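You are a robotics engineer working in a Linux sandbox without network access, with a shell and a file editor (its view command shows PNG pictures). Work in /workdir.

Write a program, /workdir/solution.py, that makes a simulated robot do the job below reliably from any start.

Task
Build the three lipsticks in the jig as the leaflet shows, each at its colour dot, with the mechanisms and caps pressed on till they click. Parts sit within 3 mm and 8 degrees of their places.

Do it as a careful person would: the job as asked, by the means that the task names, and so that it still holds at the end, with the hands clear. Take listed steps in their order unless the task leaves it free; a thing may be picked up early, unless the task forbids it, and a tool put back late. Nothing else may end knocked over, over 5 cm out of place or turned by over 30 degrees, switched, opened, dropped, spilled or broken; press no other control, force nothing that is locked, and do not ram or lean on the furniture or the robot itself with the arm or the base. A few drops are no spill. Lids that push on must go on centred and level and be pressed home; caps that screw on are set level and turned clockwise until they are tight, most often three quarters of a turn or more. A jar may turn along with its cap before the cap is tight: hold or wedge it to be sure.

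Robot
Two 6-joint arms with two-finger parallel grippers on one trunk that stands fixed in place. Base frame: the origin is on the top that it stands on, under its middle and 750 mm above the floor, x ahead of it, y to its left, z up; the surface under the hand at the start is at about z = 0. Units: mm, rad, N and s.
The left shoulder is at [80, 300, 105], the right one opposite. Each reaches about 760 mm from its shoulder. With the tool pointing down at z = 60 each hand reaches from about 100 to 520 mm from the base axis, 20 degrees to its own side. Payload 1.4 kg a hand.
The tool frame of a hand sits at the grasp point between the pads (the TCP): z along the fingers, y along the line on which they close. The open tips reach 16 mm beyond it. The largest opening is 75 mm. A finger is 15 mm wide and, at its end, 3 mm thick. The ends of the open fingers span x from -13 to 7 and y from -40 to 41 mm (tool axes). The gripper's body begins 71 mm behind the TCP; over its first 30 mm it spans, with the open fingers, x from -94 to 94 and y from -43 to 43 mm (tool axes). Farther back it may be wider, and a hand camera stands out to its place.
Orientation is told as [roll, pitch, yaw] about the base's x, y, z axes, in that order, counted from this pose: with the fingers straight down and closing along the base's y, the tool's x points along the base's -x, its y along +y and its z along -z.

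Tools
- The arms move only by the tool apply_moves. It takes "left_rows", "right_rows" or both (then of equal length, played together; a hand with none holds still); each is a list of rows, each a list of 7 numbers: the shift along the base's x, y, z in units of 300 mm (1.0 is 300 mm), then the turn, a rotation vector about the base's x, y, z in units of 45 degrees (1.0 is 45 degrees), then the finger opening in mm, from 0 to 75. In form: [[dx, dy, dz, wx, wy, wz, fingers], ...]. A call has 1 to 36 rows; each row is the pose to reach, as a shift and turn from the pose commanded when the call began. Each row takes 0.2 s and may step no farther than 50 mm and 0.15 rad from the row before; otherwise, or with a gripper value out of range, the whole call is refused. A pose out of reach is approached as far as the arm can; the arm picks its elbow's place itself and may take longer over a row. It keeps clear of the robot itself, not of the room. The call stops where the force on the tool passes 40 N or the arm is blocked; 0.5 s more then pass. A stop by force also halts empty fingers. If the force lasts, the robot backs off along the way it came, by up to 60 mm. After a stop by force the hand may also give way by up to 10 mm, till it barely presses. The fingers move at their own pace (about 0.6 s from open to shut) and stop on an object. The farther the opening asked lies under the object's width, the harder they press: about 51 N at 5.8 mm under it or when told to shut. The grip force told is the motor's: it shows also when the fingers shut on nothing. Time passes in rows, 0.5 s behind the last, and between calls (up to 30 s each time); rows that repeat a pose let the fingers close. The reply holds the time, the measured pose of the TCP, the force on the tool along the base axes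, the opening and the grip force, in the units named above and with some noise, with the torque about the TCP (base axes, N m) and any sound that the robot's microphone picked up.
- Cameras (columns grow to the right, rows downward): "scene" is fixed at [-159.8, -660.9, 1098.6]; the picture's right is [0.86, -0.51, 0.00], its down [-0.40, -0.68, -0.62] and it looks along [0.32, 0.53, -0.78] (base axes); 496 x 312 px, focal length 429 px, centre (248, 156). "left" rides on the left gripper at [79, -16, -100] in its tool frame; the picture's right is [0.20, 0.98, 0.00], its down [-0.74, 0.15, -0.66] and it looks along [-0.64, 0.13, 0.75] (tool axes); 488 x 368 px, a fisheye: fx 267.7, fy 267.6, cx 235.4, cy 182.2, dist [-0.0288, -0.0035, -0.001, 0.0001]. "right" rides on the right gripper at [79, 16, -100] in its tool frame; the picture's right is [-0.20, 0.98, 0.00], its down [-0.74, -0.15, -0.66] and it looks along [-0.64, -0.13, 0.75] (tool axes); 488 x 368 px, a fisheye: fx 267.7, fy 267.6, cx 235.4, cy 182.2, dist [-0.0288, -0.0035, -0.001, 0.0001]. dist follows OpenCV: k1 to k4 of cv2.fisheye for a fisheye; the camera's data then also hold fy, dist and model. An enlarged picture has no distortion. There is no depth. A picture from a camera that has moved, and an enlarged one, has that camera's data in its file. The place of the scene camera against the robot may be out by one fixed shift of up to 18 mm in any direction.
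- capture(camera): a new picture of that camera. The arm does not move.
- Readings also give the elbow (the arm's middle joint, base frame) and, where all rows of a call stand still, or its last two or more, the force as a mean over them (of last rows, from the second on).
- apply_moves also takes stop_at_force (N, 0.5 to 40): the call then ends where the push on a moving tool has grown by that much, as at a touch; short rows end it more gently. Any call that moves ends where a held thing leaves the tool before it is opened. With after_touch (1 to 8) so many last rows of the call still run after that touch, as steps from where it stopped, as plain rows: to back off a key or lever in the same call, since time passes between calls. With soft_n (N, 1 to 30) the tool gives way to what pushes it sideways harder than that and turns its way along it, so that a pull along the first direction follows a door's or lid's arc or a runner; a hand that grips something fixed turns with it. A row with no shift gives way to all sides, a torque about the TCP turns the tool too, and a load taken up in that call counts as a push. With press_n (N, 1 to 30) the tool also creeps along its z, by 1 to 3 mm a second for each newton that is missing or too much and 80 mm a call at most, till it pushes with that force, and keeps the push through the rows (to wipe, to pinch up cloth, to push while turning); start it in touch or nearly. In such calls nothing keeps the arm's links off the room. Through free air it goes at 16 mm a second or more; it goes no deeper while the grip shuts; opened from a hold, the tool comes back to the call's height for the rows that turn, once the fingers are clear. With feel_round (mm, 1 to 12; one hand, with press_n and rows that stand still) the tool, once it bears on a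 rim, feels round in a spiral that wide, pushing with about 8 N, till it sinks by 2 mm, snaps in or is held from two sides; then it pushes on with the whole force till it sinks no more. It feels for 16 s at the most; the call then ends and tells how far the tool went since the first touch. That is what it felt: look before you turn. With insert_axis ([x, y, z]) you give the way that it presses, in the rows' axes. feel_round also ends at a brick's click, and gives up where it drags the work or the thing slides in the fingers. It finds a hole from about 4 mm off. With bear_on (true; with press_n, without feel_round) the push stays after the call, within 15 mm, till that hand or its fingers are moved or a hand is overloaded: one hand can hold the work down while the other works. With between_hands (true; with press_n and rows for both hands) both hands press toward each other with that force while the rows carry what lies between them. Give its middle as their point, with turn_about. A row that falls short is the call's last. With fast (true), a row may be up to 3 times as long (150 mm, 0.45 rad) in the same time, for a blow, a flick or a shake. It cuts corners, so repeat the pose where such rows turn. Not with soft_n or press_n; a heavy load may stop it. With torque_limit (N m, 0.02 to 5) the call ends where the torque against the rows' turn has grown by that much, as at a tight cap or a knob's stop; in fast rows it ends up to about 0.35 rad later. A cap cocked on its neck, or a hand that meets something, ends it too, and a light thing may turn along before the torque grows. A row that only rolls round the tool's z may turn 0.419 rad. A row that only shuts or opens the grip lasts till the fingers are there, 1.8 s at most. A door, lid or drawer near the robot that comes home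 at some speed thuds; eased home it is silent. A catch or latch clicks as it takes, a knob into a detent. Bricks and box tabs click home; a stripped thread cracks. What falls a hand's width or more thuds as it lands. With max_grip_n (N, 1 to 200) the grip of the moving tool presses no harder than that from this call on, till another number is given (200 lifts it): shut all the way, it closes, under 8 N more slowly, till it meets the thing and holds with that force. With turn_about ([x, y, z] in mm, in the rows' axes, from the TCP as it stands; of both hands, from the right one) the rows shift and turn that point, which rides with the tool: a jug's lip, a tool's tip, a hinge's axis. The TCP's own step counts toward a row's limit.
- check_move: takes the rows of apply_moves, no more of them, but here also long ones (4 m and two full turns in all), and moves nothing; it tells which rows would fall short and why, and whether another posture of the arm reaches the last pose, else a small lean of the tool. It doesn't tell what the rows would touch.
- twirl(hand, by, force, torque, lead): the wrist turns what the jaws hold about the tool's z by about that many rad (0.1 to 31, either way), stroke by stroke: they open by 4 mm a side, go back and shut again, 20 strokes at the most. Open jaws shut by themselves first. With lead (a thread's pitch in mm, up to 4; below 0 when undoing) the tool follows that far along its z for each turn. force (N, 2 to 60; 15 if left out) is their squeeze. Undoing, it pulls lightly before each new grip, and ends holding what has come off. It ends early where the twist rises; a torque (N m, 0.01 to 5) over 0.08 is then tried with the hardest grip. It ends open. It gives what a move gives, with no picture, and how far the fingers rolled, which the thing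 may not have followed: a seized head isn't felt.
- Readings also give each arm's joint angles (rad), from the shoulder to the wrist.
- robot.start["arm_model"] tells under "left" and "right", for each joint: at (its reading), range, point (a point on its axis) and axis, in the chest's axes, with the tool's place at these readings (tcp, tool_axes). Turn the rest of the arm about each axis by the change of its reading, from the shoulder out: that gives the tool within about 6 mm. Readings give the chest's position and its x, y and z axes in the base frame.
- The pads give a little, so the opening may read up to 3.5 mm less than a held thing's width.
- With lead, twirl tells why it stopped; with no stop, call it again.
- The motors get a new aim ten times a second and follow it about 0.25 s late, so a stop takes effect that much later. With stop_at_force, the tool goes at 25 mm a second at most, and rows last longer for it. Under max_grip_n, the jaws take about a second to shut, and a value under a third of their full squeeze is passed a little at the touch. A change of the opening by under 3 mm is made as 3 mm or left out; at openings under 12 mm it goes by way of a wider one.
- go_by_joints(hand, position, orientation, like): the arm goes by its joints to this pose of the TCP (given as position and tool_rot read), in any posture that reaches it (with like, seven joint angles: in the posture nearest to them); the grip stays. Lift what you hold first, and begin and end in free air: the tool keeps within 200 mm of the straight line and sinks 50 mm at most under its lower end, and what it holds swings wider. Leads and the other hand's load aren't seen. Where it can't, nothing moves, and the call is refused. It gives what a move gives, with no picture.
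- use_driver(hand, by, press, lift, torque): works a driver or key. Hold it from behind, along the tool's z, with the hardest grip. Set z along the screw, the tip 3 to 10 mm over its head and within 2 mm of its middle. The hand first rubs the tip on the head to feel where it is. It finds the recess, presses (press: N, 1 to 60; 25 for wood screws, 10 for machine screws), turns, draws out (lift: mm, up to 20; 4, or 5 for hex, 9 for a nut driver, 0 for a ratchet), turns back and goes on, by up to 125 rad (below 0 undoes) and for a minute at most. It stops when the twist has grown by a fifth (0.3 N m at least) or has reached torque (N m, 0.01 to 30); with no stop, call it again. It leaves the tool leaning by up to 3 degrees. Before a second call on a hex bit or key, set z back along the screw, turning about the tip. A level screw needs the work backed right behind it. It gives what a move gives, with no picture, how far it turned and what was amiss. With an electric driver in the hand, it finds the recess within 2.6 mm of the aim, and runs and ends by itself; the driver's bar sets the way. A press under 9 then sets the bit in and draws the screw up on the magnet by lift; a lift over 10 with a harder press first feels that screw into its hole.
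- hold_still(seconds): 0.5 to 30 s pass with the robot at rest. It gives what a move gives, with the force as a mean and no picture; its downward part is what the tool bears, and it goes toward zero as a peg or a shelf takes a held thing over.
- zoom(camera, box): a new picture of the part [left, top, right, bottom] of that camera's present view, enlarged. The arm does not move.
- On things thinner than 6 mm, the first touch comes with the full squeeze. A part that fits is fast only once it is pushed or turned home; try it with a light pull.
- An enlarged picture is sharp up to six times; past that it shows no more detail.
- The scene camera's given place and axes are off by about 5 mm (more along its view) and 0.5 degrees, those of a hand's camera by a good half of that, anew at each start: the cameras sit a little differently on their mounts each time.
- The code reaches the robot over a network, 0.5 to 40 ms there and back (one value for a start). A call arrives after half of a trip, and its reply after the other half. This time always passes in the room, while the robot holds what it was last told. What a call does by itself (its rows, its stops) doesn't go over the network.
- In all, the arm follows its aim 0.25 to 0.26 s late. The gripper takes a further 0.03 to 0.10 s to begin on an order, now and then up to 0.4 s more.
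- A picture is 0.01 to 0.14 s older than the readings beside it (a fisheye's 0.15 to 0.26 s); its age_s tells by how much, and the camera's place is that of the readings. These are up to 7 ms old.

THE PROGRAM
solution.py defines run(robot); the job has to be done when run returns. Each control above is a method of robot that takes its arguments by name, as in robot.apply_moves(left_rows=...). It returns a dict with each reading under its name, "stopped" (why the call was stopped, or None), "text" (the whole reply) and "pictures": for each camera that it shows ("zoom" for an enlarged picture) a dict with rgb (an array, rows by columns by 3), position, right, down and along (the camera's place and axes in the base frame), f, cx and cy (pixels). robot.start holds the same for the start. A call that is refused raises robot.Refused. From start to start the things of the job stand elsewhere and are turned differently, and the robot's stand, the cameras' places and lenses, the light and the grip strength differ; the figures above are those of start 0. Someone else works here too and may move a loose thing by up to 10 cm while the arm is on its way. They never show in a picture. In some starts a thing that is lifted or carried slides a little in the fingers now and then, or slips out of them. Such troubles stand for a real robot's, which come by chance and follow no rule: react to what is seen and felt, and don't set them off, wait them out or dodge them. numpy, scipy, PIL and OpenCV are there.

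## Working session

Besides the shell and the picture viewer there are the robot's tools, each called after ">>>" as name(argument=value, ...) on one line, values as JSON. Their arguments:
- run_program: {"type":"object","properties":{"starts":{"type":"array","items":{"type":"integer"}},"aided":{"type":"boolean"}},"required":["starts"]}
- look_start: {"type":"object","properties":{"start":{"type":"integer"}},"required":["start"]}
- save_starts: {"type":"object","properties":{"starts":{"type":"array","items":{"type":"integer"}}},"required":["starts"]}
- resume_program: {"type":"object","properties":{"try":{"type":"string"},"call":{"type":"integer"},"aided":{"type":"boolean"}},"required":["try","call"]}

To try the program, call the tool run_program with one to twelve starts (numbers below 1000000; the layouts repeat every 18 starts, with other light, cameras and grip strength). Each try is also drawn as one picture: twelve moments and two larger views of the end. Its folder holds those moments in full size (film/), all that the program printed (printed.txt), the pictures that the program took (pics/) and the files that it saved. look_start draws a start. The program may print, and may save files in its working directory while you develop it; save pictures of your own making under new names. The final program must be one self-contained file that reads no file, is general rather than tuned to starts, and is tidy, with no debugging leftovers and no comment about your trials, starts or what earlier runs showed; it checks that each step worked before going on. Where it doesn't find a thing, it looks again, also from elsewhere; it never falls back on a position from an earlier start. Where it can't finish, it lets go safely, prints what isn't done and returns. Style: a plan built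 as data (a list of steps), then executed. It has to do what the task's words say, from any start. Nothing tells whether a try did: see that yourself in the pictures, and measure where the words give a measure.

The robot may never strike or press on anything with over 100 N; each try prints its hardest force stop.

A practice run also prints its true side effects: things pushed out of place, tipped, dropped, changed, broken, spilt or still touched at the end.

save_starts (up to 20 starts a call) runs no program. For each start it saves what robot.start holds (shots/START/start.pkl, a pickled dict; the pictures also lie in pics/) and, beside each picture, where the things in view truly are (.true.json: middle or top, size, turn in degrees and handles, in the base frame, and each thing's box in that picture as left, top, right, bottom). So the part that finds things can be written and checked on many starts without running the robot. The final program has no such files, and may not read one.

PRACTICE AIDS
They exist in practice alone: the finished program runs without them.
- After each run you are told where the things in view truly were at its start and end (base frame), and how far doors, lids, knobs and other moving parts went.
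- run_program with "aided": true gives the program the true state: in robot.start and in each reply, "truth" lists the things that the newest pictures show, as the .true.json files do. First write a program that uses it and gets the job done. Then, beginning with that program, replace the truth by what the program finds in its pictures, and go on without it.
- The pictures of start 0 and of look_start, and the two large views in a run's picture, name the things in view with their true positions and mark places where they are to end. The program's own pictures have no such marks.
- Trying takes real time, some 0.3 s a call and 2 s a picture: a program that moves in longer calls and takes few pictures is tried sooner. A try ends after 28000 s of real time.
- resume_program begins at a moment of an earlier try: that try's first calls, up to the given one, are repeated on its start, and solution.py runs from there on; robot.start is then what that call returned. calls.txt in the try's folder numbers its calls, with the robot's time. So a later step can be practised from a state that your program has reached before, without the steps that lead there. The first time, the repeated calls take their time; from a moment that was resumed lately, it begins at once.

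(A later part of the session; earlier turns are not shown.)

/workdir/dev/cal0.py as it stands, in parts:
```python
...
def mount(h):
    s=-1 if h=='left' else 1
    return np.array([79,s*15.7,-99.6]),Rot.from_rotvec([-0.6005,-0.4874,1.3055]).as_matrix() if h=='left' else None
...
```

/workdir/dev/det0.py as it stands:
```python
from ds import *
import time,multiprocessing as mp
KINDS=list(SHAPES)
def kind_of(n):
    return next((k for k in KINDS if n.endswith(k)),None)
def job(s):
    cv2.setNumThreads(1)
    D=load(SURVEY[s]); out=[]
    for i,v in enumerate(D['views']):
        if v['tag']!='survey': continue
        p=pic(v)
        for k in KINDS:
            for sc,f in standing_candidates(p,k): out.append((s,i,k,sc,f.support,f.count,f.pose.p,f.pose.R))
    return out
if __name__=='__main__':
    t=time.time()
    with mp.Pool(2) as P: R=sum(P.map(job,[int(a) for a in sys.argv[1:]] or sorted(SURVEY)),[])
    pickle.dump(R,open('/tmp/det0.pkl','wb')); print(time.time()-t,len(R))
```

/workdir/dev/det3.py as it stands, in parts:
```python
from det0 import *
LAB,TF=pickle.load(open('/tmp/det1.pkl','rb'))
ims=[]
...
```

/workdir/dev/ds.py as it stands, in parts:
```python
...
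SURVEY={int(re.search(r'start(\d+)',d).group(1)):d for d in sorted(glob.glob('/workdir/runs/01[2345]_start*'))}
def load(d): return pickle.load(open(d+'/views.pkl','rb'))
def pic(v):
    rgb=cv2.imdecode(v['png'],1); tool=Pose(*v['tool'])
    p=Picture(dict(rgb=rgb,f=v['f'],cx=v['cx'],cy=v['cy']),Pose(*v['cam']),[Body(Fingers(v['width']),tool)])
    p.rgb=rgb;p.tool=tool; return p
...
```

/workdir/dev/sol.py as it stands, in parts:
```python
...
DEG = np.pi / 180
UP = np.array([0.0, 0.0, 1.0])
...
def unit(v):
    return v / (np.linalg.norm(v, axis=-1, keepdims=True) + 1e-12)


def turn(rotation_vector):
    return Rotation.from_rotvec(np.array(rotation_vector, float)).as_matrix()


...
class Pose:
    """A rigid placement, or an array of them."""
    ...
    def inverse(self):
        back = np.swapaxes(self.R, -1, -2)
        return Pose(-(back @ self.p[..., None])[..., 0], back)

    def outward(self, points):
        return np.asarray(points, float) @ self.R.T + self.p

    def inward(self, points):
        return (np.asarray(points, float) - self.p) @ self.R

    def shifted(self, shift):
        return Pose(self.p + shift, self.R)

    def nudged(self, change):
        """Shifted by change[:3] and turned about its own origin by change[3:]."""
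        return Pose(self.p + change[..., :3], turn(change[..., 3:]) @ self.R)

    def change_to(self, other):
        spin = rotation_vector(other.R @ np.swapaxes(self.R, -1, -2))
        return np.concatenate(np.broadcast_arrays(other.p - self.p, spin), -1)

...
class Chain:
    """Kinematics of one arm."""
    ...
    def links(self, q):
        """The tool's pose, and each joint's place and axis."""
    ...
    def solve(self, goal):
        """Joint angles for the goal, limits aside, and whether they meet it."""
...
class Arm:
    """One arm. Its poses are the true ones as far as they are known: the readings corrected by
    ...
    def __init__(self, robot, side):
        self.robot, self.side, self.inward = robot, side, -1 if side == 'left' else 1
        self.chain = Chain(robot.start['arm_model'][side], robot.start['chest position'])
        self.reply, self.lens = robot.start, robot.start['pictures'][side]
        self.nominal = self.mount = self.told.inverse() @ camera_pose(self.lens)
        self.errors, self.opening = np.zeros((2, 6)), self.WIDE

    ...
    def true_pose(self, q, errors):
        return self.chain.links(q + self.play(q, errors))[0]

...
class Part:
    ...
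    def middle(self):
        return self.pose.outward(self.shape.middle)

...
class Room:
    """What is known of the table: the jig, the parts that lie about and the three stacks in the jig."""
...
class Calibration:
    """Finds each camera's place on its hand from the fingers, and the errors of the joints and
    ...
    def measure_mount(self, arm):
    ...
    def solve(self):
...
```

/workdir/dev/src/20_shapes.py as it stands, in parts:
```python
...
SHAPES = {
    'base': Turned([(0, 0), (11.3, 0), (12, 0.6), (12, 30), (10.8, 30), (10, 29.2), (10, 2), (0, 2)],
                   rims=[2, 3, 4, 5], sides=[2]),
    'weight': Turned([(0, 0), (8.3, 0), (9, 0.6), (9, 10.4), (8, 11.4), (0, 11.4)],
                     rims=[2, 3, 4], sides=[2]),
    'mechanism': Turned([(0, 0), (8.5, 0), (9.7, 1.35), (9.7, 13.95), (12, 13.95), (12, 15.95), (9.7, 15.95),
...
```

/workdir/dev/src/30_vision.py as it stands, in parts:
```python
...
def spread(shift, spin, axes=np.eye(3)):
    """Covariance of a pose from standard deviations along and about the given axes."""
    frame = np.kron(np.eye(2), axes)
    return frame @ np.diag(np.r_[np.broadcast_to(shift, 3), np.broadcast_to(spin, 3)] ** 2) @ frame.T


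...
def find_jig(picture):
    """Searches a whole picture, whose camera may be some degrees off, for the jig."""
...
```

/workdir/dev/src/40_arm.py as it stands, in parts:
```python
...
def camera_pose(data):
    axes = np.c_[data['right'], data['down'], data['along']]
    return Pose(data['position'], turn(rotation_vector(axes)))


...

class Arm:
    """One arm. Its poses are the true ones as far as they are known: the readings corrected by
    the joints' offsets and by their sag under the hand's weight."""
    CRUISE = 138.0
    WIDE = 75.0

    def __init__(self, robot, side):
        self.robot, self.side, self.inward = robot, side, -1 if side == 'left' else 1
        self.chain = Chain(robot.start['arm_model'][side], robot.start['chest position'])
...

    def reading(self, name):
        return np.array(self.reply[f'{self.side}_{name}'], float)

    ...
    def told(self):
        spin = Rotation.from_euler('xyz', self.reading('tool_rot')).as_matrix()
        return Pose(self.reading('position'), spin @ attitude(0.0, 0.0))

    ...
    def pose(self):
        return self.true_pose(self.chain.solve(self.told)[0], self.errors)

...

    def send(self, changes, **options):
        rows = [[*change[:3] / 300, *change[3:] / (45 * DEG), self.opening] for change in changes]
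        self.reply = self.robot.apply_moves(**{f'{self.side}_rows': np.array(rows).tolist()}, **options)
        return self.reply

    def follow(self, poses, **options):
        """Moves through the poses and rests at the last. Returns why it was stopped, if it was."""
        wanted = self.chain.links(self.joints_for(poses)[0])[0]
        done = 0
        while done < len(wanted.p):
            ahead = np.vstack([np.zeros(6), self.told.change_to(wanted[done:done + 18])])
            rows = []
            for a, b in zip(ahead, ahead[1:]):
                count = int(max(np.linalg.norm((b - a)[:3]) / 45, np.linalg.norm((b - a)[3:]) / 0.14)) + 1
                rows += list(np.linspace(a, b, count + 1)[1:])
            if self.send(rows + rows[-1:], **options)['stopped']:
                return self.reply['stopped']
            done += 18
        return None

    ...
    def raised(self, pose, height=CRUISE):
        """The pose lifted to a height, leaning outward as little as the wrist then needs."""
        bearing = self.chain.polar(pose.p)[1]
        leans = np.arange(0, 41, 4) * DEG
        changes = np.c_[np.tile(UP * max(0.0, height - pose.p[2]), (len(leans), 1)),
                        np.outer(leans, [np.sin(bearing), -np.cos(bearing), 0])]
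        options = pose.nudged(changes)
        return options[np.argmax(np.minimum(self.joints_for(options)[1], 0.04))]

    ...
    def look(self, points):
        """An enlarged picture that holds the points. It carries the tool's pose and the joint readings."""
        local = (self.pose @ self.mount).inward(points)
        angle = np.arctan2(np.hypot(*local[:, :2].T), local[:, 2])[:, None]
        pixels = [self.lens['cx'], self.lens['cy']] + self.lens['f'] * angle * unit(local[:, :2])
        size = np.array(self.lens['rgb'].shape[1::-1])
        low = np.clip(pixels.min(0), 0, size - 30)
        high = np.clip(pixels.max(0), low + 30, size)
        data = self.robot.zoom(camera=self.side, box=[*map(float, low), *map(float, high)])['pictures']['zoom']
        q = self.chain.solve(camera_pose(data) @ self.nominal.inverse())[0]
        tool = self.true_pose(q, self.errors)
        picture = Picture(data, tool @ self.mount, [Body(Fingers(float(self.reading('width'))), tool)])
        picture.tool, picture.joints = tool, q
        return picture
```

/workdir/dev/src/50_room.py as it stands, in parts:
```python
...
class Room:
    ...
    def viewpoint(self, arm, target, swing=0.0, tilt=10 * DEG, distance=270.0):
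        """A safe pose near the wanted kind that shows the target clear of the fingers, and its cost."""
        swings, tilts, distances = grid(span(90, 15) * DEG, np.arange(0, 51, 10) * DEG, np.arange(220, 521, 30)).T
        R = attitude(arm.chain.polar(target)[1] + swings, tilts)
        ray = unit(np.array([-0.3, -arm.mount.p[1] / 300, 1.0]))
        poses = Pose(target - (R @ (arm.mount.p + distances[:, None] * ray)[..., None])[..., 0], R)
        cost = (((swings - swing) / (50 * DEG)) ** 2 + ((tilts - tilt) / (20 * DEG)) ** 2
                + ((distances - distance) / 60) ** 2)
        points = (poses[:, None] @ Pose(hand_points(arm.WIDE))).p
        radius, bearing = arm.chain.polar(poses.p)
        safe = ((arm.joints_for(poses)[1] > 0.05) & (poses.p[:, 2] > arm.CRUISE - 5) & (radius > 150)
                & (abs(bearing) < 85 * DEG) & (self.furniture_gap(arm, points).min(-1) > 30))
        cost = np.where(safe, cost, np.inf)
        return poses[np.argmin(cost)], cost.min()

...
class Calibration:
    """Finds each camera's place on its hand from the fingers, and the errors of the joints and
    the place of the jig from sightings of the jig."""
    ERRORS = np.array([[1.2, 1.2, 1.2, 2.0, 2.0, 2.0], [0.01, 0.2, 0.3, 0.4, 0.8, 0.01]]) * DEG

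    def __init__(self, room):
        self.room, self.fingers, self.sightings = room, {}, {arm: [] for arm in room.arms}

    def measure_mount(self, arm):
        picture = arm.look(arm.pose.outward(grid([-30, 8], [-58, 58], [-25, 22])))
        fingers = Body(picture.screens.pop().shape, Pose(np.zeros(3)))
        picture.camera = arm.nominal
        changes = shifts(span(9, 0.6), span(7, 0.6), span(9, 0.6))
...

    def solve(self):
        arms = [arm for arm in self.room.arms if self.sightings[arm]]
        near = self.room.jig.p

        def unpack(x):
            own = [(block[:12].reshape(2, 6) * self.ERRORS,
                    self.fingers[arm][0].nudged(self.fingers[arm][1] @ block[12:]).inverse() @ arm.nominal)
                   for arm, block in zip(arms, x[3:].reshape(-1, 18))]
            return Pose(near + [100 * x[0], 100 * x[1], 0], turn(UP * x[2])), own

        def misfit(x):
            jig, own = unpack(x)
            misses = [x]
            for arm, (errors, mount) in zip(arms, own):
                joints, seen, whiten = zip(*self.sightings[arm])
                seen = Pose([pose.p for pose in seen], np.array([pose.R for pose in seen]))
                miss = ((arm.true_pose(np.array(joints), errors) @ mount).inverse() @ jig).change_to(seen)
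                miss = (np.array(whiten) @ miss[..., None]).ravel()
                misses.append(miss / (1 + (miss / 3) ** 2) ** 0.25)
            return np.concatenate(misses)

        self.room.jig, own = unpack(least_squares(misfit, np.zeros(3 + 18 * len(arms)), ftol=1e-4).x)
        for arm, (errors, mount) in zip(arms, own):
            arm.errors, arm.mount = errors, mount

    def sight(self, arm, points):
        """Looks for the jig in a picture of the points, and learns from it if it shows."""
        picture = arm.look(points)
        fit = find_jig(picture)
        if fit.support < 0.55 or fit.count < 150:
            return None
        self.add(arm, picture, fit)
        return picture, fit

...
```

View /tmp/m.png

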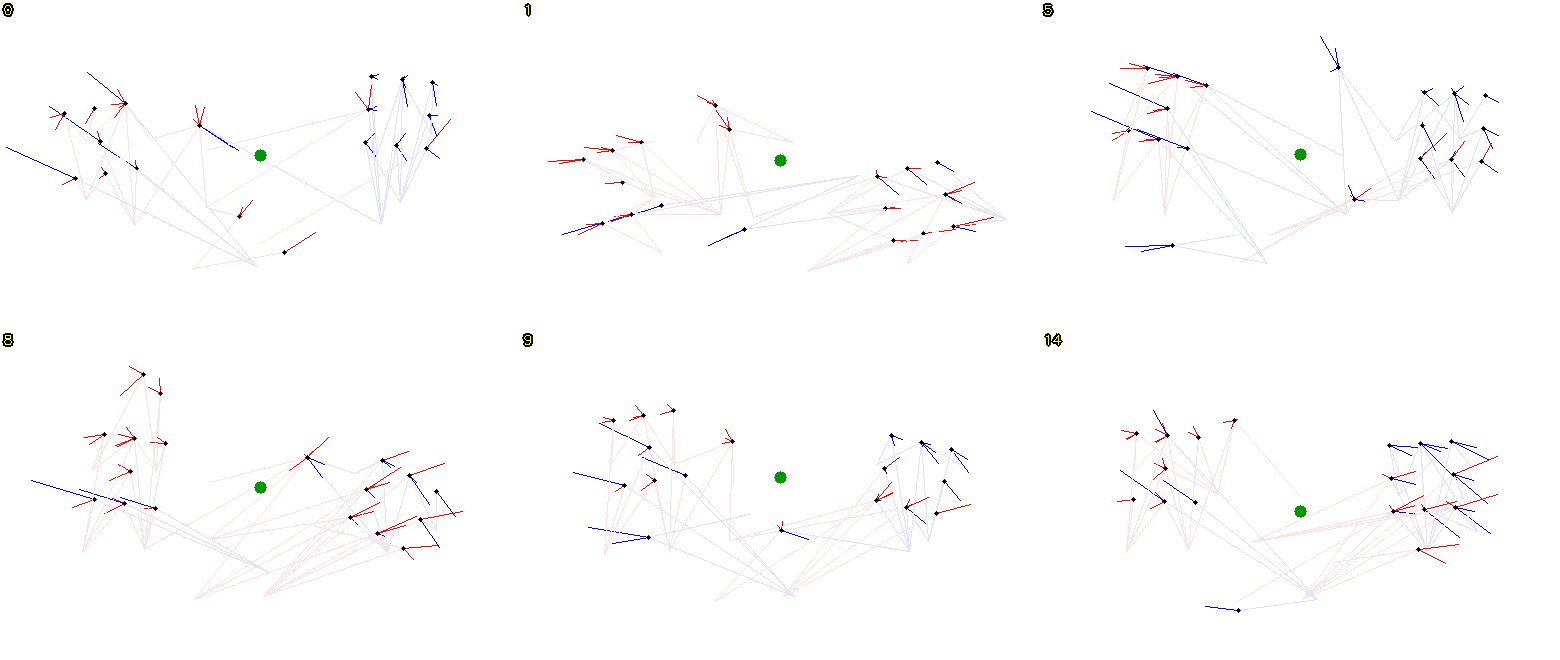

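```bash
cd /workdir/dev && cat > ba1.py <<'EOF'
from det0 import *
import os
LAB,TF=pickle.load(open('/tmp/det1.pkl','rb'))
def prep(s):
    cv2.setNumThreads(1)
    D=load(SURVEY[s]);A,b,T=TF[s]
    class R: start=pickle.load(open(f'/workdir/shots/{s}/start.pkl','rb'))
    arms={h:Arm(R,h) for h in('left','right')};room=Room(list(arms.values()));cal=Calibration(room)
    S={h:[] for h in arms};P={h:[] for h in arms}
    for i,v in enumerate(D['views']):
        arm=arms[v['side']]
        if v['tag']=='cal':
            p=pic(v)
            if arm not in cal.fingers:
                arm.look=lambda pts,p=p:p; cal.measure_mount(arm); continue
            f=find_jig(p)
            if f.support>0.55 and f.count>150:
                tc=np.kron(np.eye(2),p.camera.R.T);C=tc@(f.covariance+spread(.5,.2*DEG))@tc.T
                seen=p.camera.inverse()@f.pose
                S[v['side']].append((v['q'],seen.p,seen.R,np.linalg.inv(np.linalg.cholesky(C))))
    for r in LAB:
        if r[0]!=s or r[4]<0.6 or r[5]<40: continue
        for n,p in T:
            if kind_of(n)==r[2] and np.linalg.norm(A@p+b-r[6][:2])<14:
                v=D['views'][r[1]];sh=SHAPES[r[2]];m=Pose(r[6],r[7]).outward(sh.middle*1.3)
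                P[v['side']].append((v['q'],Pose(*v['cam']).inward(m),np.r_[p,(0 if r[2]=='bullet' else 4)+sh.middle[2]*1.3]))
    return s,S,P,{a.side:cal.fingers[a] for a in cal.fingers},D['jig'][0]
def fit(d,free=True):
    s,S,P,F,J=d
    class R: start=pickle.load(open(f'/workdir/shots/{s}/start.pkl','rb'))
    arms={h:Arm(R,h) for h in('left','right')}
    E=Calibration.ERRORS*[[1],[2]]
    def res(x,split=False):
        jig=Pose(J+[100*x[0],100*x[1],20*x[3]],turn(UP*x[2]));a=[];b=[]
        for h,y in zip(arms,x[5:].reshape(2,18)):
            arm=arms[h];err=y[:12].reshape(2,6)*E;mount=F[h][0].nudged(F[h][1]@y[12:]).inverse()@arm.nominal
            q,p,Rr,W=map(np.array,zip(*S[h]))
            m=((arm.true_pose(q,err)@mount).inverse()@jig).change_to(Pose(p*(1+.1*x[4]),Rr));a.append((W@m[...,None])[...,0])
            q,m,t=map(np.array,zip(*P[h]));l=((arm.true_pose(q,err)@mount).inverse()@Pose(t)).p
            b.append((l[:,:2]/l[:,2:]-m[:,:2]/m[:,2:])*l[:,2:])
        if split: return np.vstack(a),np.vstack(b)
        return np.r_[x,np.vstack(a).ravel(),np.vstack(b).ravel()/1.5]
    x=least_squares(res,np.zeros(41),loss='soft_l1',f_scale=2,ftol=1e-5).x;a,b=res(x,True)
    print(s,'jig',(J+[100*x[0],100*x[1],20*x[3]]).round(1),'yaw %.1f scale %.4f'%(np.degrees(x[2]),1+.1*x[4]),'rms',a.std().round(2),np.median(abs(b),0).round(2),'sag',(x[5:].reshape(2,18)[:,7:11]*E[1,1:5]/DEG).ravel())
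    return x
if __name__=='__main__':
    with mp.Pool(2) as Pl:
        if not os.path.exists('/tmp/ba1.pkl'): pickle.dump(Pl.map(prep,sorted(SURVEY)),open('/tmp/ba1.pkl','wb'))
        X=np.array(Pl.map(fit,pickle.load(open('/tmp/ba1.pkl','rb'))))
    Y=X[:,5:].reshape(-1,18);E=Calibration.ERRORS*[[1],[2]]
    print('top',20+20*X[:,3].mean(),'scale',1+.1*X[:,4].mean())
    print('mean',(Y[:,:12].mean(0)*E.ravel()/DEG),Y[:,12:].mean(0));print('sd',(Y[:,:12].std(0)*E.ravel()/DEG),Y[:,12:].std(0))
EOF
export OMP_NUM_THREADS=1 OPENBLAS_NUM_THREADS=1; python3 ba1.py
```

```text
0 jig [281.8 -23.6  18.5] yaw 0.8 scale 0.9990 rms 2.18 [3.16 2.16] sag [-0.25  1.13  0.01  0.07  0.87 -0.38  1.23 -1.48]
1 jig [276.6 230.8  16.3] yaw 0.1 scale 1.0015 rms 1.59 [6.12 2.43] sag [ 0.19  0.54  0.36 -2.91  0.14  0.03  2.11  1.13]
2 jig [280.3 -70.8  18. ] yaw 0.1 scale 1.0021 rms 1.23 [1.13 0.82] sag [ 0.21  0.22  0.17  1.72  0.2  -0.04  0.42  0.76]
6 jig [272.9 -67.6  25.2] yaw -0.7 scale 0.9951 rms 2.77 [3.68 2.72] sag [ 0.57 -0.27  1.71  1.63 -0.32  0.97 -0.55 -0.98]
7 jig [280.1  31.5  18.7] yaw -0.3 scale 0.9996 rms 1.16 [0.71 0.81] sag [ 0.55 -0.21  0.42  0.45  0.23  0.39  0.08 -1.79]
8 jig [278.6  30.1  20.6] yaw -0.1 scale 0.9961 rms 1.92 [1.12 2.19] sag [ 0.44  0.42  0.45  0.81 -0.05  0.67  0.65 -0.1 ]
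12 jig [272.5 232.2  20.7] yaw 1.4 scale 0.9966 rms 1.0 [5.42 2.33] sag [ 0.11 -0.05  0.28 -1.7   0.17  0.26  0.37  2.61]
13 jig [ 271.3 -159.2   26.2] yaw 0.1 scale 0.9856 rms 3.53 [3.   1.23] sag [ 0.19 -0.95  3.37  3.92 -0.12  0.8   3.53 -0.56]
14 jig [228.4  27.7  22. ] yaw 0.4 scale 0.9958 rms 1.7 [1.74 0.88] sag [ 0.47  0.81 -0.08  0.41  0.41  0.34 -0.08 -1.26]
3 jig [279.2  79.6  22.8] yaw 0.0 scale 0.9914 rms 1.02 [0.98 1.49] sag [ 0.31  0.28  0.13 -0.23  0.29 -0.18  0.84  2.36]
4 jig [278.5 -67.2  17.8] yaw -1.2 scale 1.0062 rms 2.18 [2.41 1.49] sag [ 0.85 -0.47 -0.69  5.86 -0.1   0.69  0.24 -0.56]
5 jig [278.4 -67.5  21.2] yaw -0.6 scale 0.9946 rms 1.35 [1.7  0.88] sag [ 0.62  0.08  0.51  2.45  0.02  1.54 -0.46 -0.19]
9 jig [281.8  30.3  16.5] yaw -0.5 scale 0.9972 rms 1.52 [3.25 1.68] sag [ 0.58 -0.41  0.49 -0.27  0.37 -0.15 -0.2   3.34]
10 jig [278.4  30.9  21.1] yaw 0.0 scale 1.0015 rms 1.28 [0.92 1.6 ] sag [ 0.29  0.29  0.4   0.94  0.25 -0.17  1.48 -0.83]
11 jig [275.9 -72.6  20.3] yaw 0.1 scale 0.9991 rms 1.86 [1.38 0.79] sag [-0.05  1.14 -0.36  5.34  0.3   0.12  0.22 -0.14]
15 jig [281.7 -71.4  17.5] yaw 0.3 scale 1.0011 rms 1.74 [2.17 1.54] sag [ 0.28  0.58 -0.38  1.46  0.57 -0.34  0.66  0.65]
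16 jig [280.  232.1  19.3] yaw -0.3 scale 0.9963 rms 1.08 [2.11 1.01] sag [ 0.44  0.04  0.11  0.98  0.09  0.52 -1.18 -0.14]
17 jig [278.4 -71.1  18.1] yaw -0.1 scale 1.0034 rms 1.62 [0.99 0.94] sag [ 0.39  0.43 -0.12  7.09  0.09  0.1   0.27 -1.12]
top 20.048716698616158 scale 0.9978936277314299
mean [ 0.51 -0.92 -0.33 -0.    0.76  0.17 -0.    0.27  0.24  0.46  0.83 -0.  ] [-0.5   0.25  0.    0.09 -0.15 -0.03]
sd [1.08 2.23 2.65 2.44 1.23 2.12 0.   0.27 0.52 0.97 2.16 0.  ] [1.95 1.42 0.22 1.79 1.48 0.35]
```

```bash
cd /workdir/dev && cat > ba2.py <<'EOF'
from ba1 import *
for d in pickle.load(open('/tmp/ba1.pkl','rb')):
    s,S,P,F,J=d
    if s not in (1,9): continue
    class R: start=pickle.load(open(f'/workdir/shots/{s}/start.pkl','rb'))
    D=load(SURVEY[s])
    for h in S:
        arm=Arm(R,h);print(s,h,arm.chain.foot,arm.chain.points[1],R.start['chest position'],arm.nominal.p)
        q,m,t=map(np.array,zip(*P[h]))
        for u in np.unique(q,axis=0):
            k=(q==u).all(1)
            if k.sum()<5: continue
            v=[v for v in D['views'] if (v['q']==u).all()][0]
            cam=Pose(*v['cam'])
            def res(x):
                l=cam.nudged(x).inward(t[k]);return ((l[:,:2]/l[:,2:]-m[k,:2]/m[k,2:])*l[:,2:]).ravel()
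            r=least_squares(res,np.zeros(6),x_scale=[1,1,1,.003,.003,.003]);r2=least_squares(lambda x:res(np.r_[x,0,0,0]),np.zeros(3))
            print('  q',u,k.sum(),'rms %.2f'%r.fun.std(),r.x/np.repeat([1,DEG],3),'shift only %.2f'%r2.fun.std(),r2.x)
EOF
python3 ba2.py
```

```text
1 left [ 60.1 299.9] [ 80.1 299.7 105. ] [0.1, -0.1, 105.0] [ 78.41 -15.8  -99.82]
  q [-0.46 -0.17  1.84  1.28  1.57 -0.01] 5 rms 0.23 [ 7.43 -1.38 -1.43 -0.38  0.27 -1.16] shift only 1.31 [ 8.81 -5.59 -2.65]
  q [ 1.37 -0.16  1.72  1.39  1.58  0.  ] 5 rms 0.28 [ 5.48 -1.81 -6.8   0.72 -1.13 -0.86] shift only 0.84 [ 7.64 -0.53 -8.21]
1 right [  60.1 -300.1] [  80.1 -299.9  105. ] [0.1, -0.1, 105.0] [ 78.22  17.2  -99.53]
  q [ 0.73 -0.05  1.6   1.36  1.56  0.07] 6 rms 0.24 [ 2.92  3.32  1.81  0.06 -0.49 -1.52] shift only 1.25 [8.56 1.78 3.26]
9 left [ 60.1 299.9] [ 80.1 299.7 105.2] [0.1, -0.1, 105.2] [ 78.42 -15.3  -99.69]
  q [ 0.43 -0.19  1.86  1.36  1.52 -0.02] 7 rms 0.14 [-13.38  -2.41   1.16   0.03   0.51   0.18] shift only 0.24 [-14.88  -1.66  -1.09]
  q [ 1.44  0.29  1.29  1.28  1.52 -0.03] 5 rms 0.22 [-14.15  -0.78  -4.67   0.56  -0.06  -0.17] shift only 0.36 [-14.15   0.51  -6.95]
9 right [  60.1 -300.1] [  80.1 -300.   105.2] [0.1, -0.1, 105.2] [ 78.75  17.25 -99.45]
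  q [ 0.64 -0.13  1.7   1.45  1.54  0.03] 5 rms 0.23 [-11.04  -2.53   4.31   0.99   1.14  -0.38] shift only 1.54 [-16.06   1.06   3.35]
```

```bash
cd /workdir/dev && cat > ba3.py <<'EOF'
from ba1 import *
DATA=pickle.load(open('/tmp/ba1.pkl','rb'))
def camera(arm,F,q,y,terms):
    dq=np.zeros_like(q);k=6;base=np.zeros(6);mount=F[0].nudged(F[1]@y[:6]).inverse()@arm.nominal
    tool,points,axes=arm.chain.links(q);w=(tool@Pose([-30,0,-110])).p[:,None];lever=-(np.cross(w-points,UP)*axes).sum(-1)/100
    extra=np.zeros((len(q),6))
    for t in terms:
        z=y[k:k+6];k+=6
        if t=='off': dq+=z*2*DEG
        if t=='sag': dq+=z*lever*.5*DEG
        if t=='gain': dq+=z*(q-arm.chain.home)*.02
        if t=='sin2': dq+=z*np.sin(2*q)*.5*DEG
        if t=='cos2': dq+=z*np.cos(2*q)*.5*DEG
        if t=='sin': dq+=z*np.sin(q)*1*DEG
        if t=='cos': dq+=z*np.cos(q)*1*DEG
        if t=='bshift': base[:3]=z[:3]*5
        if t=='btilt': base[3:5]=z[:2]*.7*DEG
        if t=='len': extra[:,:3]+=np.einsum('j,njk->nk',z[:5]*2,unit(np.diff(points,axis=1)))
    p=arm.chain.links(q+dq)[0].nudged(extra);f=np.r_[arm.chain.foot,0]
    return Pose(f).nudged(base)@Pose(-f)@p@mount
def fit(a):
    (s,S,P,F,J),terms=a
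    class R: start=pickle.load(open(f'/workdir/shots/{s}/start.pkl','rb'))
    arms={h:Arm(R,h) for h in('left','right')};n=6+6*len(terms)
    def res(x):
        jig=Pose(J+[100*x[0],100*x[1],20*x[3]],turn(UP*x[2]));o=[]
        for h,y in zip(arms,x[5:].reshape(2,n)):
            q,p,Rr,W=map(np.array,zip(*S[h]))
            m=(camera(arms[h],F[h],q,y,terms).inverse()@jig).change_to(Pose(p*(1+.1*x[4]),Rr));o.append((W@m[...,None]).ravel())
            q,m,t=map(np.array,zip(*P[h]));l=(camera(arms[h],F[h],q,y,terms).inverse()@Pose(t)).p
            o.append(((l[:,:2]/l[:,2:]-m[:,:2]/m[:,2:])*l[:,2:]).ravel())
        return np.concatenate(o)
    x=np.zeros(5+2*n)
    for it in range(3):
        r=res(x);Jm=np.array([(res(x+1e-4*e)-r)/1e-4 for e in np.eye(len(x))]).T;d=np.zeros(len(x));w=np.ones(len(r))
        for k in range(6):
            H=Jm.T@(Jm*w[:,None])+np.eye(len(x));d=-np.linalg.solve(H,Jm.T@(w*r)+x);w=1/(1+((r+Jm@d)/4)**2)
        x=x+d
    r=res(x);return np.sum(16*np.log(1+(r/4)**2))+x@x+np.linalg.slogdet(H)[1],np.median(abs(r)),x
if __name__=='__main__':
  with mp.Pool(2) as Pl:
    for a in sys.argv[1:]:
        terms=a.split(',');O=Pl.map(fit,[(d,terms) for d in DATA]);X=np.array([o[2] for o in O]);Y=X[:,5:].reshape(36,-1)
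        print(a,'cost %.0f med %.2f'%(np.mean([o[0] for o in O]),np.mean([o[1] for o in O])),'top %.1f scale %.4f'%(20+20*X[:,3].mean(),1+.1*X[:,4].mean()),'last mean',Y[:,-6:].mean(0),'sd',Y[:,-6:].std(0))
EOF
export OMP_NUM_THREADS=1 OPENBLAS_NUM_THREADS=1; python3 ba3.py off off,sag off,sag,gain off,sag,bshift off,sag,btilt off,sag,len off,sag,sin,cos off,sag,sin2,cos2
```

```text
off cost 991 med 1.50 top 20.6 scale 0.9918 last mean [ 0.19  0.33 -0.21  0.23  0.35  0.1 ] sd [0.56 0.77 0.77 1.18 0.64 1.13]
off,sag cost 896 med 1.25 top 20.0 scale 0.9965 last mean [ 0.    0.57  0.6   0.61  0.37 -0.01] sd [0.   0.58 1.07 1.47 0.87 0.02]
off,sag,gain cost 627 med 0.97 top 19.7 scale 0.9980 last mean [-0.26 -0.1  -0.23 -0.01 -0.57 -0.01] sd [0.86 1.14 0.46 0.86 0.74 0.26]
off,sag,bshift cost 379 med 0.60 top 19.2 scale 0.9982 last mean [ 0.38 -0.   -0.46  0.    0.    0.  ] sd [1.91 0.57 0.41 0.   0.   0.  ]
off,sag,btilt cost 795 med 1.08 top 20.1 scale 0.9962 last mean [-0.13 -1.2   0.    0.    0.    0.  ] sd [1.8  1.16 0.   0.   0.   0.  ]
off,sag,len cost 871 med 1.17 top 20.1 scale 0.9963 last mean [-0.07 -0.56  0.05 -0.24 -0.14  0.  ] sd [1.21 1.   1.46 0.73 0.91 0.  ]
off,sag,sin,cos cost 616 med 0.89 top 19.8 scale 0.9982 last mean [ 0.   -0.16  0.22 -0.01  0.67  0.21] sd [0.51 0.67 0.53 0.95 0.7  0.76]
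off,sag,sin2,cos2 cost 668 med 0.90 top 19.9 scale 0.9979 last mean [ 0.1  -0.17 -0.07 -0.01  0.58  0.15] sd [1.08 0.76 0.96 0.96 0.76 0.57]
```

```bash
cd /workdir/dev && export OMP_NUM_THREADS=1 OPENBLAS_NUM_THREADS=1; python3 - <<'EOF'
from ba3 import *
for d in DATA[::2]:
    c,m,x=fit((d,['off','sag','bshift']));Y=x[5:].reshape(2,-1);print(d[0],'%.0f %.2f'%(c,m),Y[:,-6:-3].ravel()*5,Y[:,6:12].ravel()*2)
EOF
python3 ba3.py off,sag,bshift,gain off,sag,bshift,btilt off,sag,bshift,len off,sag,bshift,sin,cos off,sag,bshift,sin2,cos2 off,bshift,sag
```

```text
0 416 0.78 [19.43  0.55 -0.05 -9.42 -4.3  -0.86] [ 0.17 -1.49  0.87  3.33  0.14  0.36 -0.09 -0.99 -1.67 -2.53 -2.41  0.35]
2 337 0.53 [ 1.34 -1.62 -2.49 -3.5   0.84 -2.5 ] [ 0.79 -1.32 -0.55  0.36  2.19  1.64  0.36 -0.62 -1.26 -0.48  0.33 -1.76]
4 427 0.59 [-23.8   -1.21  -0.89   5.96   0.67  -2.62] [ 0.12 -1.23 -1.53 -5.4   0.44  1.42  0.22 -0.62 -1.08  1.57 -0.52 -3.61]
6 383 0.56 [ 1.65  1.04 -1.94 20.69  2.56 -4.56] [ 0.16 -0.99 -0.91  0.86 -0.01  2.03  0.57 -0.32 -0.68  4.55  1.11 -3.71]
8 419 0.69 [ 5.63  2.96 -1.75 14.43  2.65 -5.01] [ 0.48 -1.46 -0.1   0.6   0.33  2.74  0.59 -0.85 -0.7   3.68  2.02  1.49]
10 303 0.46 [ 5.07  0.79 -1.82  5.34 -4.9  -3.11] [ 0.11 -1.87  0.72  0.91 -0.31 -0.05  0.24  0.21 -1.5   2.26 -0.5   4.96]
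12 302 0.49 [12.24 -0.27 -6.02 -4.93  4.08 -5.76] [ 0.33 -1.84  0.68  2.9   1.01  1.97  0.39 -0.8  -2.32  0.46  2.06  0.34]
14 473 0.70 [ 5.74  2.03  1.17 -1.9   2.37 -1.03] [ 0.08 -1.47 -0.02  0.26 -0.95 -0.37  0.69 -1.9  -0.94 -1.1   1.48 -0.81]
16 286 0.42 [-5.65 -3.7  -3.47  0.04  4.17 -5.36] [ 0.01 -1.48 -0.06 -1.29  0.13 -4.96  0.44 -1.15 -0.86  0.7   1.39  0.  ]
off,sag,bshift,gain cost 395 med 0.56 top 18.9 scale 0.9998 last mean [ 0.09  0.19 -0.13 -0.08 -0.6   0.08] sd [0.15 0.41 0.22 0.33 0.53 0.1 ]
off,sag,bshift,btilt cost 299 med 0.41 top 19.3 scale 0.9977 last mean [-0.1  -1.48  0.    0.    0.    0.  ] sd [0.41 0.48 0.   0.   0.   0.  ]
off,sag,bshift,len cost 382 med 0.59 top 19.2 scale 0.9981 last mean [ 0.03 -0.27 -0.16 -0.28 -0.23  0.  ] sd [0.22 0.42 0.32 0.28 0.46 0.  ]
off,sag,bshift,sin,cos cost 396 med 0.53 top 19.1 scale 0.9992 last mean [-0.04 -0.1   0.14  0.12  0.64  0.1 ] sd [0.27 0.58 0.26 0.3  0.55 0.33]
off,sag,bshift,sin2,cos2 cost 396 med 0.53 top 19.3 scale 0.9986 last mean [-0.14 -0.01  0.02  0.03  0.33  0.07] sd [0.26 0.63 0.43 0.4  0.47 0.25]
off,bshift,sag cost 379 med 0.60 top 19.2 scale 0.9982 last mean [ 0.    0.66  0.66  0.34  0.24 -0.  ] sd [0.   0.21 0.35 0.43 0.53 0.01]
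```

```bash
cd /workdir/dev && export OMP_NUM_THREADS=1 OPENBLAS_NUM_THREADS=1; sed -i "s/if t=='bshift': base\[:3\]=z\[:3\]\*5/if t=='bshift': base[:3]=z[:3]*[15,6,6]/; s/base\[3:5\]=z\[:2\]\*.7\*DEG/base[3:5]=(z[:2]*.5-[0,1.1])*DEG/" ba3.py; python3 - <<'EOF'
from ba3 import *
terms=['off','sag','bshift','btilt'];rows=[]
for d in DATA:
    c,m,x=fit((d,terms));Y=x[5:].reshape(2,-1)
    class R: start=pickle.load(open(f'/workdir/shots/{d[0]}/start.pkl','rb'))
    for h,y in zip(('left','right'),Y):
        arm=Arm(R,h);F=d[3][h];mount=F[0].nudged(F[1]@y[:6]).inverse()@arm.nominal
        q=arm.chain.home[None];t=(camera(arm,F,q,y,terms)@mount.inverse())[0]
        rows.append(np.r_[arm.chain.tool.change_to(t)/np.repeat([1,DEG],3),y[6:12]*2,y[13:17]*.5,y[18:21]*[15,6,6],y[24:26]*.5-[0,1.1],x[3]*20,x[4]*10,y[:6]])
rows=np.array(rows)
for n,a,b in [('home err',0,6),('off',6,12),('sag',12,16),('shift',16,19),('tilt',19,21),('top,scale%',21,23),('mount',23,29)]:
    print(n,'L',rows[::2,a:b].mean(0),'R',rows[1::2,a:b].mean(0),'sd',rows[:,a:b].std(0))
print(np.corrcoef(rows[:,6:12].T,rows[:,16:21].T)[6:,:6])
EOF
python3 ba3.py off,sag,bshift,btilt off,sag,bshift,btilt,gain off,sag,bshift,btilt,len off,sag,bshift,btilt,sin2,cos2 off,bshift,btilt
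```

```text
home err L [-1.3   0.4   0.84  0.18 -0.6   0.03] R [-1.4  -0.03  1.51 -0.36 -0.22  0.17] sd [0.83 1.25 1.22 1.26 2.35 2.15]
off L [ 0.02 -0.18 -0.24 -0.21  0.16  0.05] R [ 0.14 -0.07 -0.52  0.4   0.31 -0.03] sd [0.35 0.49 0.51 2.19 1.3  2.12]
sag L [0.2  0.22 0.15 0.15] R [0.14 0.27 0.06 0.07] sd [0.07 0.11 0.19 0.2 ]
shift L [ 1.39 -0.25 -2.28] R [ 2.89  0.   -3.04] sd [9.67 2.67 1.76]
tilt L [-0.04 -1.21] R [-0.05 -1.14] sd [0.2 0.3]
top,scale% L [-0.66 -0.22] R [-0.66 -0.22] sd [0.65 0.3 ]
mount L [-0.64  0.03  0.14  0.41 -1.04  0.03] R [-0.63  0.09  0.04 -0.51 -0.95 -0.07] sd [0.55 0.34 0.16 0.84 0.56 0.18]
[[-0.22 -0.18  0.57  0.98 -0.16 -0.06]
 [ 0.39 -0.23  0.16 -0.12  0.45 -0.08]
 [-0.22  0.    0.36 -0.38 -0.24  0.14]
 [ 0.12 -0.17 -0.16 -0.36  0.17  0.01]
 [-0.03 -0.66  0.13  0.13 -0.11  0.17]]
off,sag,bshift,btilt cost 291 med 0.41 top 19.3 scale 0.9978 last mean [-0.08 -0.15  0.    0.    0.    0.  ] sd [0.4 0.6 0.  0.  0.  0. ]
off,sag,bshift,btilt,gain cost 311 med 0.38 top 19.1 scale 0.9990 last mean [-0.01 -0.03 -0.14 -0.03 -0.56  0.07] sd [0.12 0.22 0.14 0.27 0.45 0.07]
off,sag,bshift,btilt,len cost 293 med 0.40 top 19.4 scale 0.9974 last mean [-0.04 -0.48  0.07 -0.15 -0.36  0.  ] sd [0.16 0.33 0.29 0.22 0.44 0.  ]
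off,sag,bshift,btilt,sin2,cos2 cost 318 med 0.34 top 19.3 scale 0.9981 last mean [-0.08 -0.09  0.03  0.01 -0.02  0.06] sd [0.18 0.36 0.27 0.35 0.33 0.15]
off,bshift,btilt cost 298 med 0.48 top 19.6 scale 0.9961 last mean [-0.21 -0.51  0.    0.    0.    0.  ] sd [0.44 0.75 0.   0.   0.   0.  ]
```

```bash
cd /workdir/dev && export OMP_NUM_THREADS=1 OPENBLAS_NUM_THREADS=1; cat > ba4.py <<'EOF'
import ba3
from ba3 import *
def camera(arm,F,q,y,terms):
    mode=terms[0]
    mount=F[0].nudged(F[1]@y[:6]).inverse()@arm.nominal
    q=np.vstack([arm.chain.home,q])
    tool,points,axes=arm.chain.links(q);w=(tool@Pose([-30,0,-110])).p[:,None];lever=-(np.cross(w-points,UP)*axes).sum(-1)/100
    off=y[6:12]*[.4,.5,.5,2.2,1.4,2.2]*DEG;sag=(y[12:18]*[0,.08,.1,.25,.4,0]+[0,.17,.25,.2,.3,0])*DEG*lever
    p=arm.chain.links(q+off+sag);z=y[18:24]
    spin=-(sag[0]@axes[0])+z[3:]*.25*DEG
    if mode=='rigid': p=Pose(np.zeros(3),turn(spin))@p
    if mode=='rot': p=Pose(p.p,turn(spin)@p.R)
    if mode=='tool': p=Pose(p.p,p.R@turn(spin@p.R[0]))
    p=p.shifted(tool.p[0]-p.p[0]+z[:3]*2)
    return (p@mount)[1:]
ba3.camera=camera
if __name__=='__main__':
  with mp.Pool(2) as Pl:
    for a in ('rigid','rot','tool','none'):
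        terms=[a,'',''];O=Pl.map(fit,[(d,terms) for d in DATA]);X=np.array([o[2] for o in O]);Y=X[:,5:].reshape(36,-1)
        print(a,'cost %.0f med %.2f'%(np.mean([o[0] for o in O]),np.mean([o[1] for o in O])),'top %.1f scale %.4f'%(20+20*X[:,3].mean(),1+.1*X[:,4].mean()),'\n mean',Y.mean(0),'\n sd',Y.std(0))
        if a in('rigid','rot'): print(np.array([o[0] for o in O]).round(),X[:,2]/DEG,np.array([d[4][:2] for d in DATA]+100*X[:,:2]).T.round())
EOF
python3 ba4.py
```

```text
multiprocessing.pool.RemoteTraceback: 
"""
Traceback (most recent call last):
  File "/workdir/dev/ba3.py", line 35, in fit
    r=res(x);Jm=np.array([(res(x+1e-4*e)-r)/1e-4 for e in np.eye(len(x))]).T;d=np.zeros(len(x));w=np.ones(len(r))
  File "/workdir/dev/ba3.py", line 29, in res
    m=(camera(arms[h],F[h],q,y,terms).inverse()@jig).change_to(Pose(p*(1+.1*x[4]),Rr));o.append((W@m[...,None]).ravel())
       ~~~~~~^^^^^^^^^^^^^^^^^^^^^^^^
  File "/workdir/dev/ba4.py", line 11, in camera
    if mode=='rigid': p=Pose(np.zeros(3),turn(spin))@p
                        ~~~~~~~~~~~~~~~~~~~~~~~~~~~~^~
  File "/workdir/dev/sol.py", line 62, in __matmul__
    return Pose(self.p + (self.R @ other.p[..., None])[..., 0], self.R @ other.R)
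                                   ^^^^^^^
AttributeError: 'tuple' object has no attribute 'p'
"""

The above exception was the direct cause of the following exception:

Traceback (most recent call last):
  File "/workdir/dev/ba4.py", line 20, in <module>
    terms=[a,'',''];O=Pl.map(fit,[(d,terms) for d in DATA]);X=np.array([o[2] for o in O]);Y=X[:,5:].reshape(36,-1)
                      ~~~~~~^^^^^^^^^^^^^^^^^^^^^^^^^^^^^^^
AttributeError: 'tuple' object has no attribute 'p'
```

```bash
cd /workdir/dev && export OMP_NUM_THREADS=1 OPENBLAS_NUM_THREADS=1; sed -i 's/p=arm.chain.links(q+off+sag);/p=arm.chain.links(q+off+sag)[0];/' ba4.py; python3 ba4.py 2>&1 | tail -30
```

```text
rigid cost 252 med 0.42 top 19.2 scale 0.9984 
 mean [-0.7   0.03  0.12 -0.03 -1.05 -0.02  0.18 -0.33 -0.51  0.02  0.18  0.    0.    0.11 -0.25 -0.19  0.1   0.   -0.6   0.08  0.45 -0.13 -0.2   0.07] 
 sd [0.58 0.36 0.16 0.89 0.53 0.17 0.57 0.34 0.44 1.06 0.91 0.97 0.   0.43 0.52 0.48 0.35 0.   0.37 0.51 0.38 0.66 0.42 0.37]
[257. 241. 249. 234. 275. 245. 246. 232. 236. 273. 239. 252. 232. 283. 292. 231. 264. 251.] [-0.02  0.01  0.02  0.1  -0.14 -0.01 -0.01  0.08 -0.05 -0.03 -0.05 -0.02  0.11 -0.   -0.08 -0.05 -0.07 -0.05] [[ 279.  279.  280.  278.  280.  279.  279.  279.  280.  279.  279.  279.  278.  279.  229.  279.  279.  279.]
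 [ -20.  230.  -70.   80.  -70.  -71.  -70.   30.   30.   30.   30.  -70.  230. -170.   30.  -70.  230.  -70.]]
rot cost 288 med 0.52 top 18.8 scale 0.9992 
 mean [-0.91  0.05  0.02 -0.1  -1.   -0.03  0.2  -0.68 -0.67  0.07  0.05 -0.    0.   -0.14 -0.25 -0.03  0.16  0.   -0.79  0.08 -0.83  0.05  0.01 -0.05] 
 sd [0.56 0.42 0.17 0.65 0.53 0.18 0.78 0.41 0.41 1.06 0.91 0.97 0.   0.41 0.59 0.55 0.4  0.   0.42 0.52 0.57 1.12 0.5  0.63]
[297. 274. 267. 238. 311. 309. 281. 259. 278. 314. 252. 301. 257. 333. 350. 295. 264. 300.] [ 0.02 -0.09  0.    0.11 -0.2   0.02 -0.02  0.07 -0.09 -0.02  0.   -0.04  0.19 -0.06 -0.08 -0.02 -0.06 -0.09] [[ 279.  279.  279.  278.  280.  279.  279.  279.  279.  279.  279.  279.  278.  279.  229.  279.  279.  279.]
 [ -20.  230.  -70.   80.  -70.  -71.  -70.   30.   30.   30.   30.  -70.  229. -170.   30.  -70.  230.  -70.]]
tool cost 374 med 0.64 top 19.4 scale 0.9967 
 mean [-1.57  0.05  0.32 -0.01 -0.98 -0.02  0.75 -0.77 -0.55  0.19  0.34  0.11  0.   -0.02 -1.48  0.42  0.3   0.    0.18  0.11 -0.73 -0.01  1.74 -0.03] 
 sd [0.67 0.93 0.21 0.5  0.25 0.33 0.77 0.68 0.53 1.07 0.93 0.96 0.   0.55 0.46 0.49 0.65 0.   0.64 0.67 0.61 0.93 0.43 0.55]
none cost 355 med 0.62 top 19.3 scale 0.9978 
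 mean [-1.11  0.05  0.2   0.03 -0.22 -0.02  0.77 -1.6  -0.87  0.12  0.38  0.03  0.    0.94 -0.19  0.1   0.14  0.    0.15  0.08 -0.63  0.    0.    0.  ] 
 sd [0.62 0.93 0.18 1.32 0.62 0.34 0.77 0.62 0.53 1.07 0.93 0.97 0.   0.68 0.44 0.48 0.5  0.   0.61 0.64 0.59 0.   0.   0.  ]
```

```bash
cd /workdir
python3 - <<'EOF'
p='/workdir/dev/src/40_arm.py'
s=open(p).read()
a=s.index('class Arm:'); b=s.index('    def reading(self, name):')
s=s[:a]+'''class Misreading:
    """How the tool's true pose follows from the joint readings. Each joint has an offset and sags
    under the hand's weight; at the start pose the position and the sag read as zeroed."""
    USUAL = np.array([[0] * 6, [0, 0.18, 0.23, 0.15, 0.35, 0], [0] * 6]) * DEG
    SCATTER = np.array([[0.4, 0.5, 0.5, 2.2, 1.4, 2.2], [0, 0.06, 0.08, 0.2, 0.3, 0],
                        [1.5 / DEG] * 3 + [0.2] * 3]) * DEG

    def __init__(self, chain, deviations=0.0):
        self.chain = chain
        self.offsets, self.sag, slack = self.USUAL + self.SCATTER * deviations
        play = self.play(chain.home)
        spin = turn(slack[3:] - (play - self.offsets) @ chain.axes)
        self.anchor = Pose(chain.tool.p + slack[:3] - spin @ chain.links(chain.home + play)[0].p, spin)

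    def play(self, q):
        tool, points, axes = self.chain.links(q)
        weight = (tool @ Pose([-30, 0, -110])).p[..., None, :]
        return self.offsets - self.sag * (np.cross(weight - points, UP) * axes).sum(-1) / 100

    def pose_at(self, q):
        return self.anchor @ self.chain.links(q + self.play(q))[0]

    def joints_for(self, poses):
        """The joint readings at which the tool has these poses, and their margin to any limit."""
        q, solved = self.chain.solve(self.anchor.inverse() @ poses)
        q = q - self.play(q)
        return q, np.where(solved, self.chain.margin(q), -1.0)


class Arm:
    """One arm. Its poses are the true ones, as far as its misreading is known."""
    CRUISE = 138.0
    WIDE = 75.0

    def __init__(self, robot, side):
        self.robot, self.side, self.inward = robot, side, -1 if side == 'left' else 1
        self.chain = Chain(robot.start['arm_model'][side], robot.start['chest position'])
        self.reply, self.lens = robot.start, robot.start['pictures'][side]
        self.nominal = self.mount = self.told.inverse() @ camera_pose(self.lens)
        self.model, self.opening = Misreading(self.chain), self.WIDE

'''+s[b:]
a=s.index('        return self.true_pose(self.chain.solve(self.told)[0]'); b=s.index('    def send(self')
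s=s[:a]+'''        return self.model.pose_at(self.chain.solve(self.told)[0])

    def margin(self, poses):
        return self.model.joints_for(poses)[1]

'''+s[b:]
s=s.replace("self.chain.links(self.joints_for(poses)[0])[0]","self.chain.links(self.model.joints_for(poses)[0])[0]")
s=s.replace("np.minimum(self.joints_for(options)[1], 0.04)","np.minimum(self.margin(options), 0.04)")
s=s.replace("tool = self.true_pose(q, self.errors)","tool = self.model.pose_at(q)")
open(p,'w').write(s)
p='/workdir/dev/src/50_room.py'
s=open(p).read()
s=s.replace("(arm.joints_for(poses)[1] > 0.05)","(arm.margin(poses) > 0.05)")
s=s.replace('''    ERRORS = np.array([[1.2, 1.2, 1.2, 2.0, 2.0, 2.0], [0.01, 0.2, 0.3, 0.4, 0.8, 0.01]]) * DEG
''','')
a=s.index('    def solve(self):'); b=s.index('    def sight(self')
s=s[:a]+'''    def solve(self, arm):
        """Fits one arm's errors to its sightings. What the other arm saw of the jig is kept as a prior."""
        joints, seen, whiten = zip(*self.sightings[arm])
        seen = Pose([pose.p for pose in seen], np.array([pose.R for pose in seen]))
        fingers, looseness = self.fingers[arm]
        near = self.room.jig
        scatter = [30, 30, 10 * DEG] if arm is self.leader else [1.0, 1.0, 0.15 * DEG]

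        def unpack(x):
            dx, dy, yaw = x[:3] * scatter
            return (near.nudged(np.array([dx, dy, 0, 0, 0, yaw])), Misreading(arm.chain, x[3:21].reshape(3, 6)),
                    fingers.nudged(looseness @ x[21:]).inverse() @ arm.nominal)

        def misfit(x):
            jig, model, mount = unpack(x)
            miss = ((model.pose_at(np.array(joints)) @ mount).inverse() @ jig).change_to(seen)
            miss = (np.array(whiten) @ miss[..., None]).ravel()
            return np.r_[x, miss / (1 + (miss / 3) ** 2) ** 0.25]

        self.room.jig, arm.model, arm.mount = unpack(least_squares(misfit, np.zeros(27), ftol=1e-4).x)

'''+s[b:]
open(p,'w').write(s)
EOF
grep -n "def solve(self, arm)" -B16 dev/src/50_room.py | head -30
```

```text
110-        changes = shifts(span(9, 0.6), span(7, 0.6), span(9, 0.6))
111-        fit = picture.fit([fingers], spread(4.0, 0.4 * DEG), changes=changes)
112-        if fit.support < 0.4:
113-            raise Setback(f'the {arm.side} camera does not show its fingers clearly')
114-        self.fingers[arm] = fit.pose, np.linalg.cholesky(fit.covariance + spread(0.3, 0.1 * DEG))
115-        arm.mount = fit.pose.inverse() @ arm.nominal
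116-
117-    def add(self, arm, picture, fit):
118-        to_camera = np.kron(np.eye(2), picture.camera.R.T)
119-        covariance = to_camera @ (fit.covariance + spread(0.5, 0.2 * DEG)) @ to_camera.T
120-        self.sightings[arm].append(Sighting(picture.joints, picture.camera.inverse() @ fit.pose,
121-                                            np.linalg.inv(np.linalg.cholesky(covariance))))
122-        if self.room.jig is None:
123-            self.room.jig = Pose([*fit.pose.p[:2], JIG.TOP])
124-        self.solve()
125-
126:    def solve(self, arm):
```

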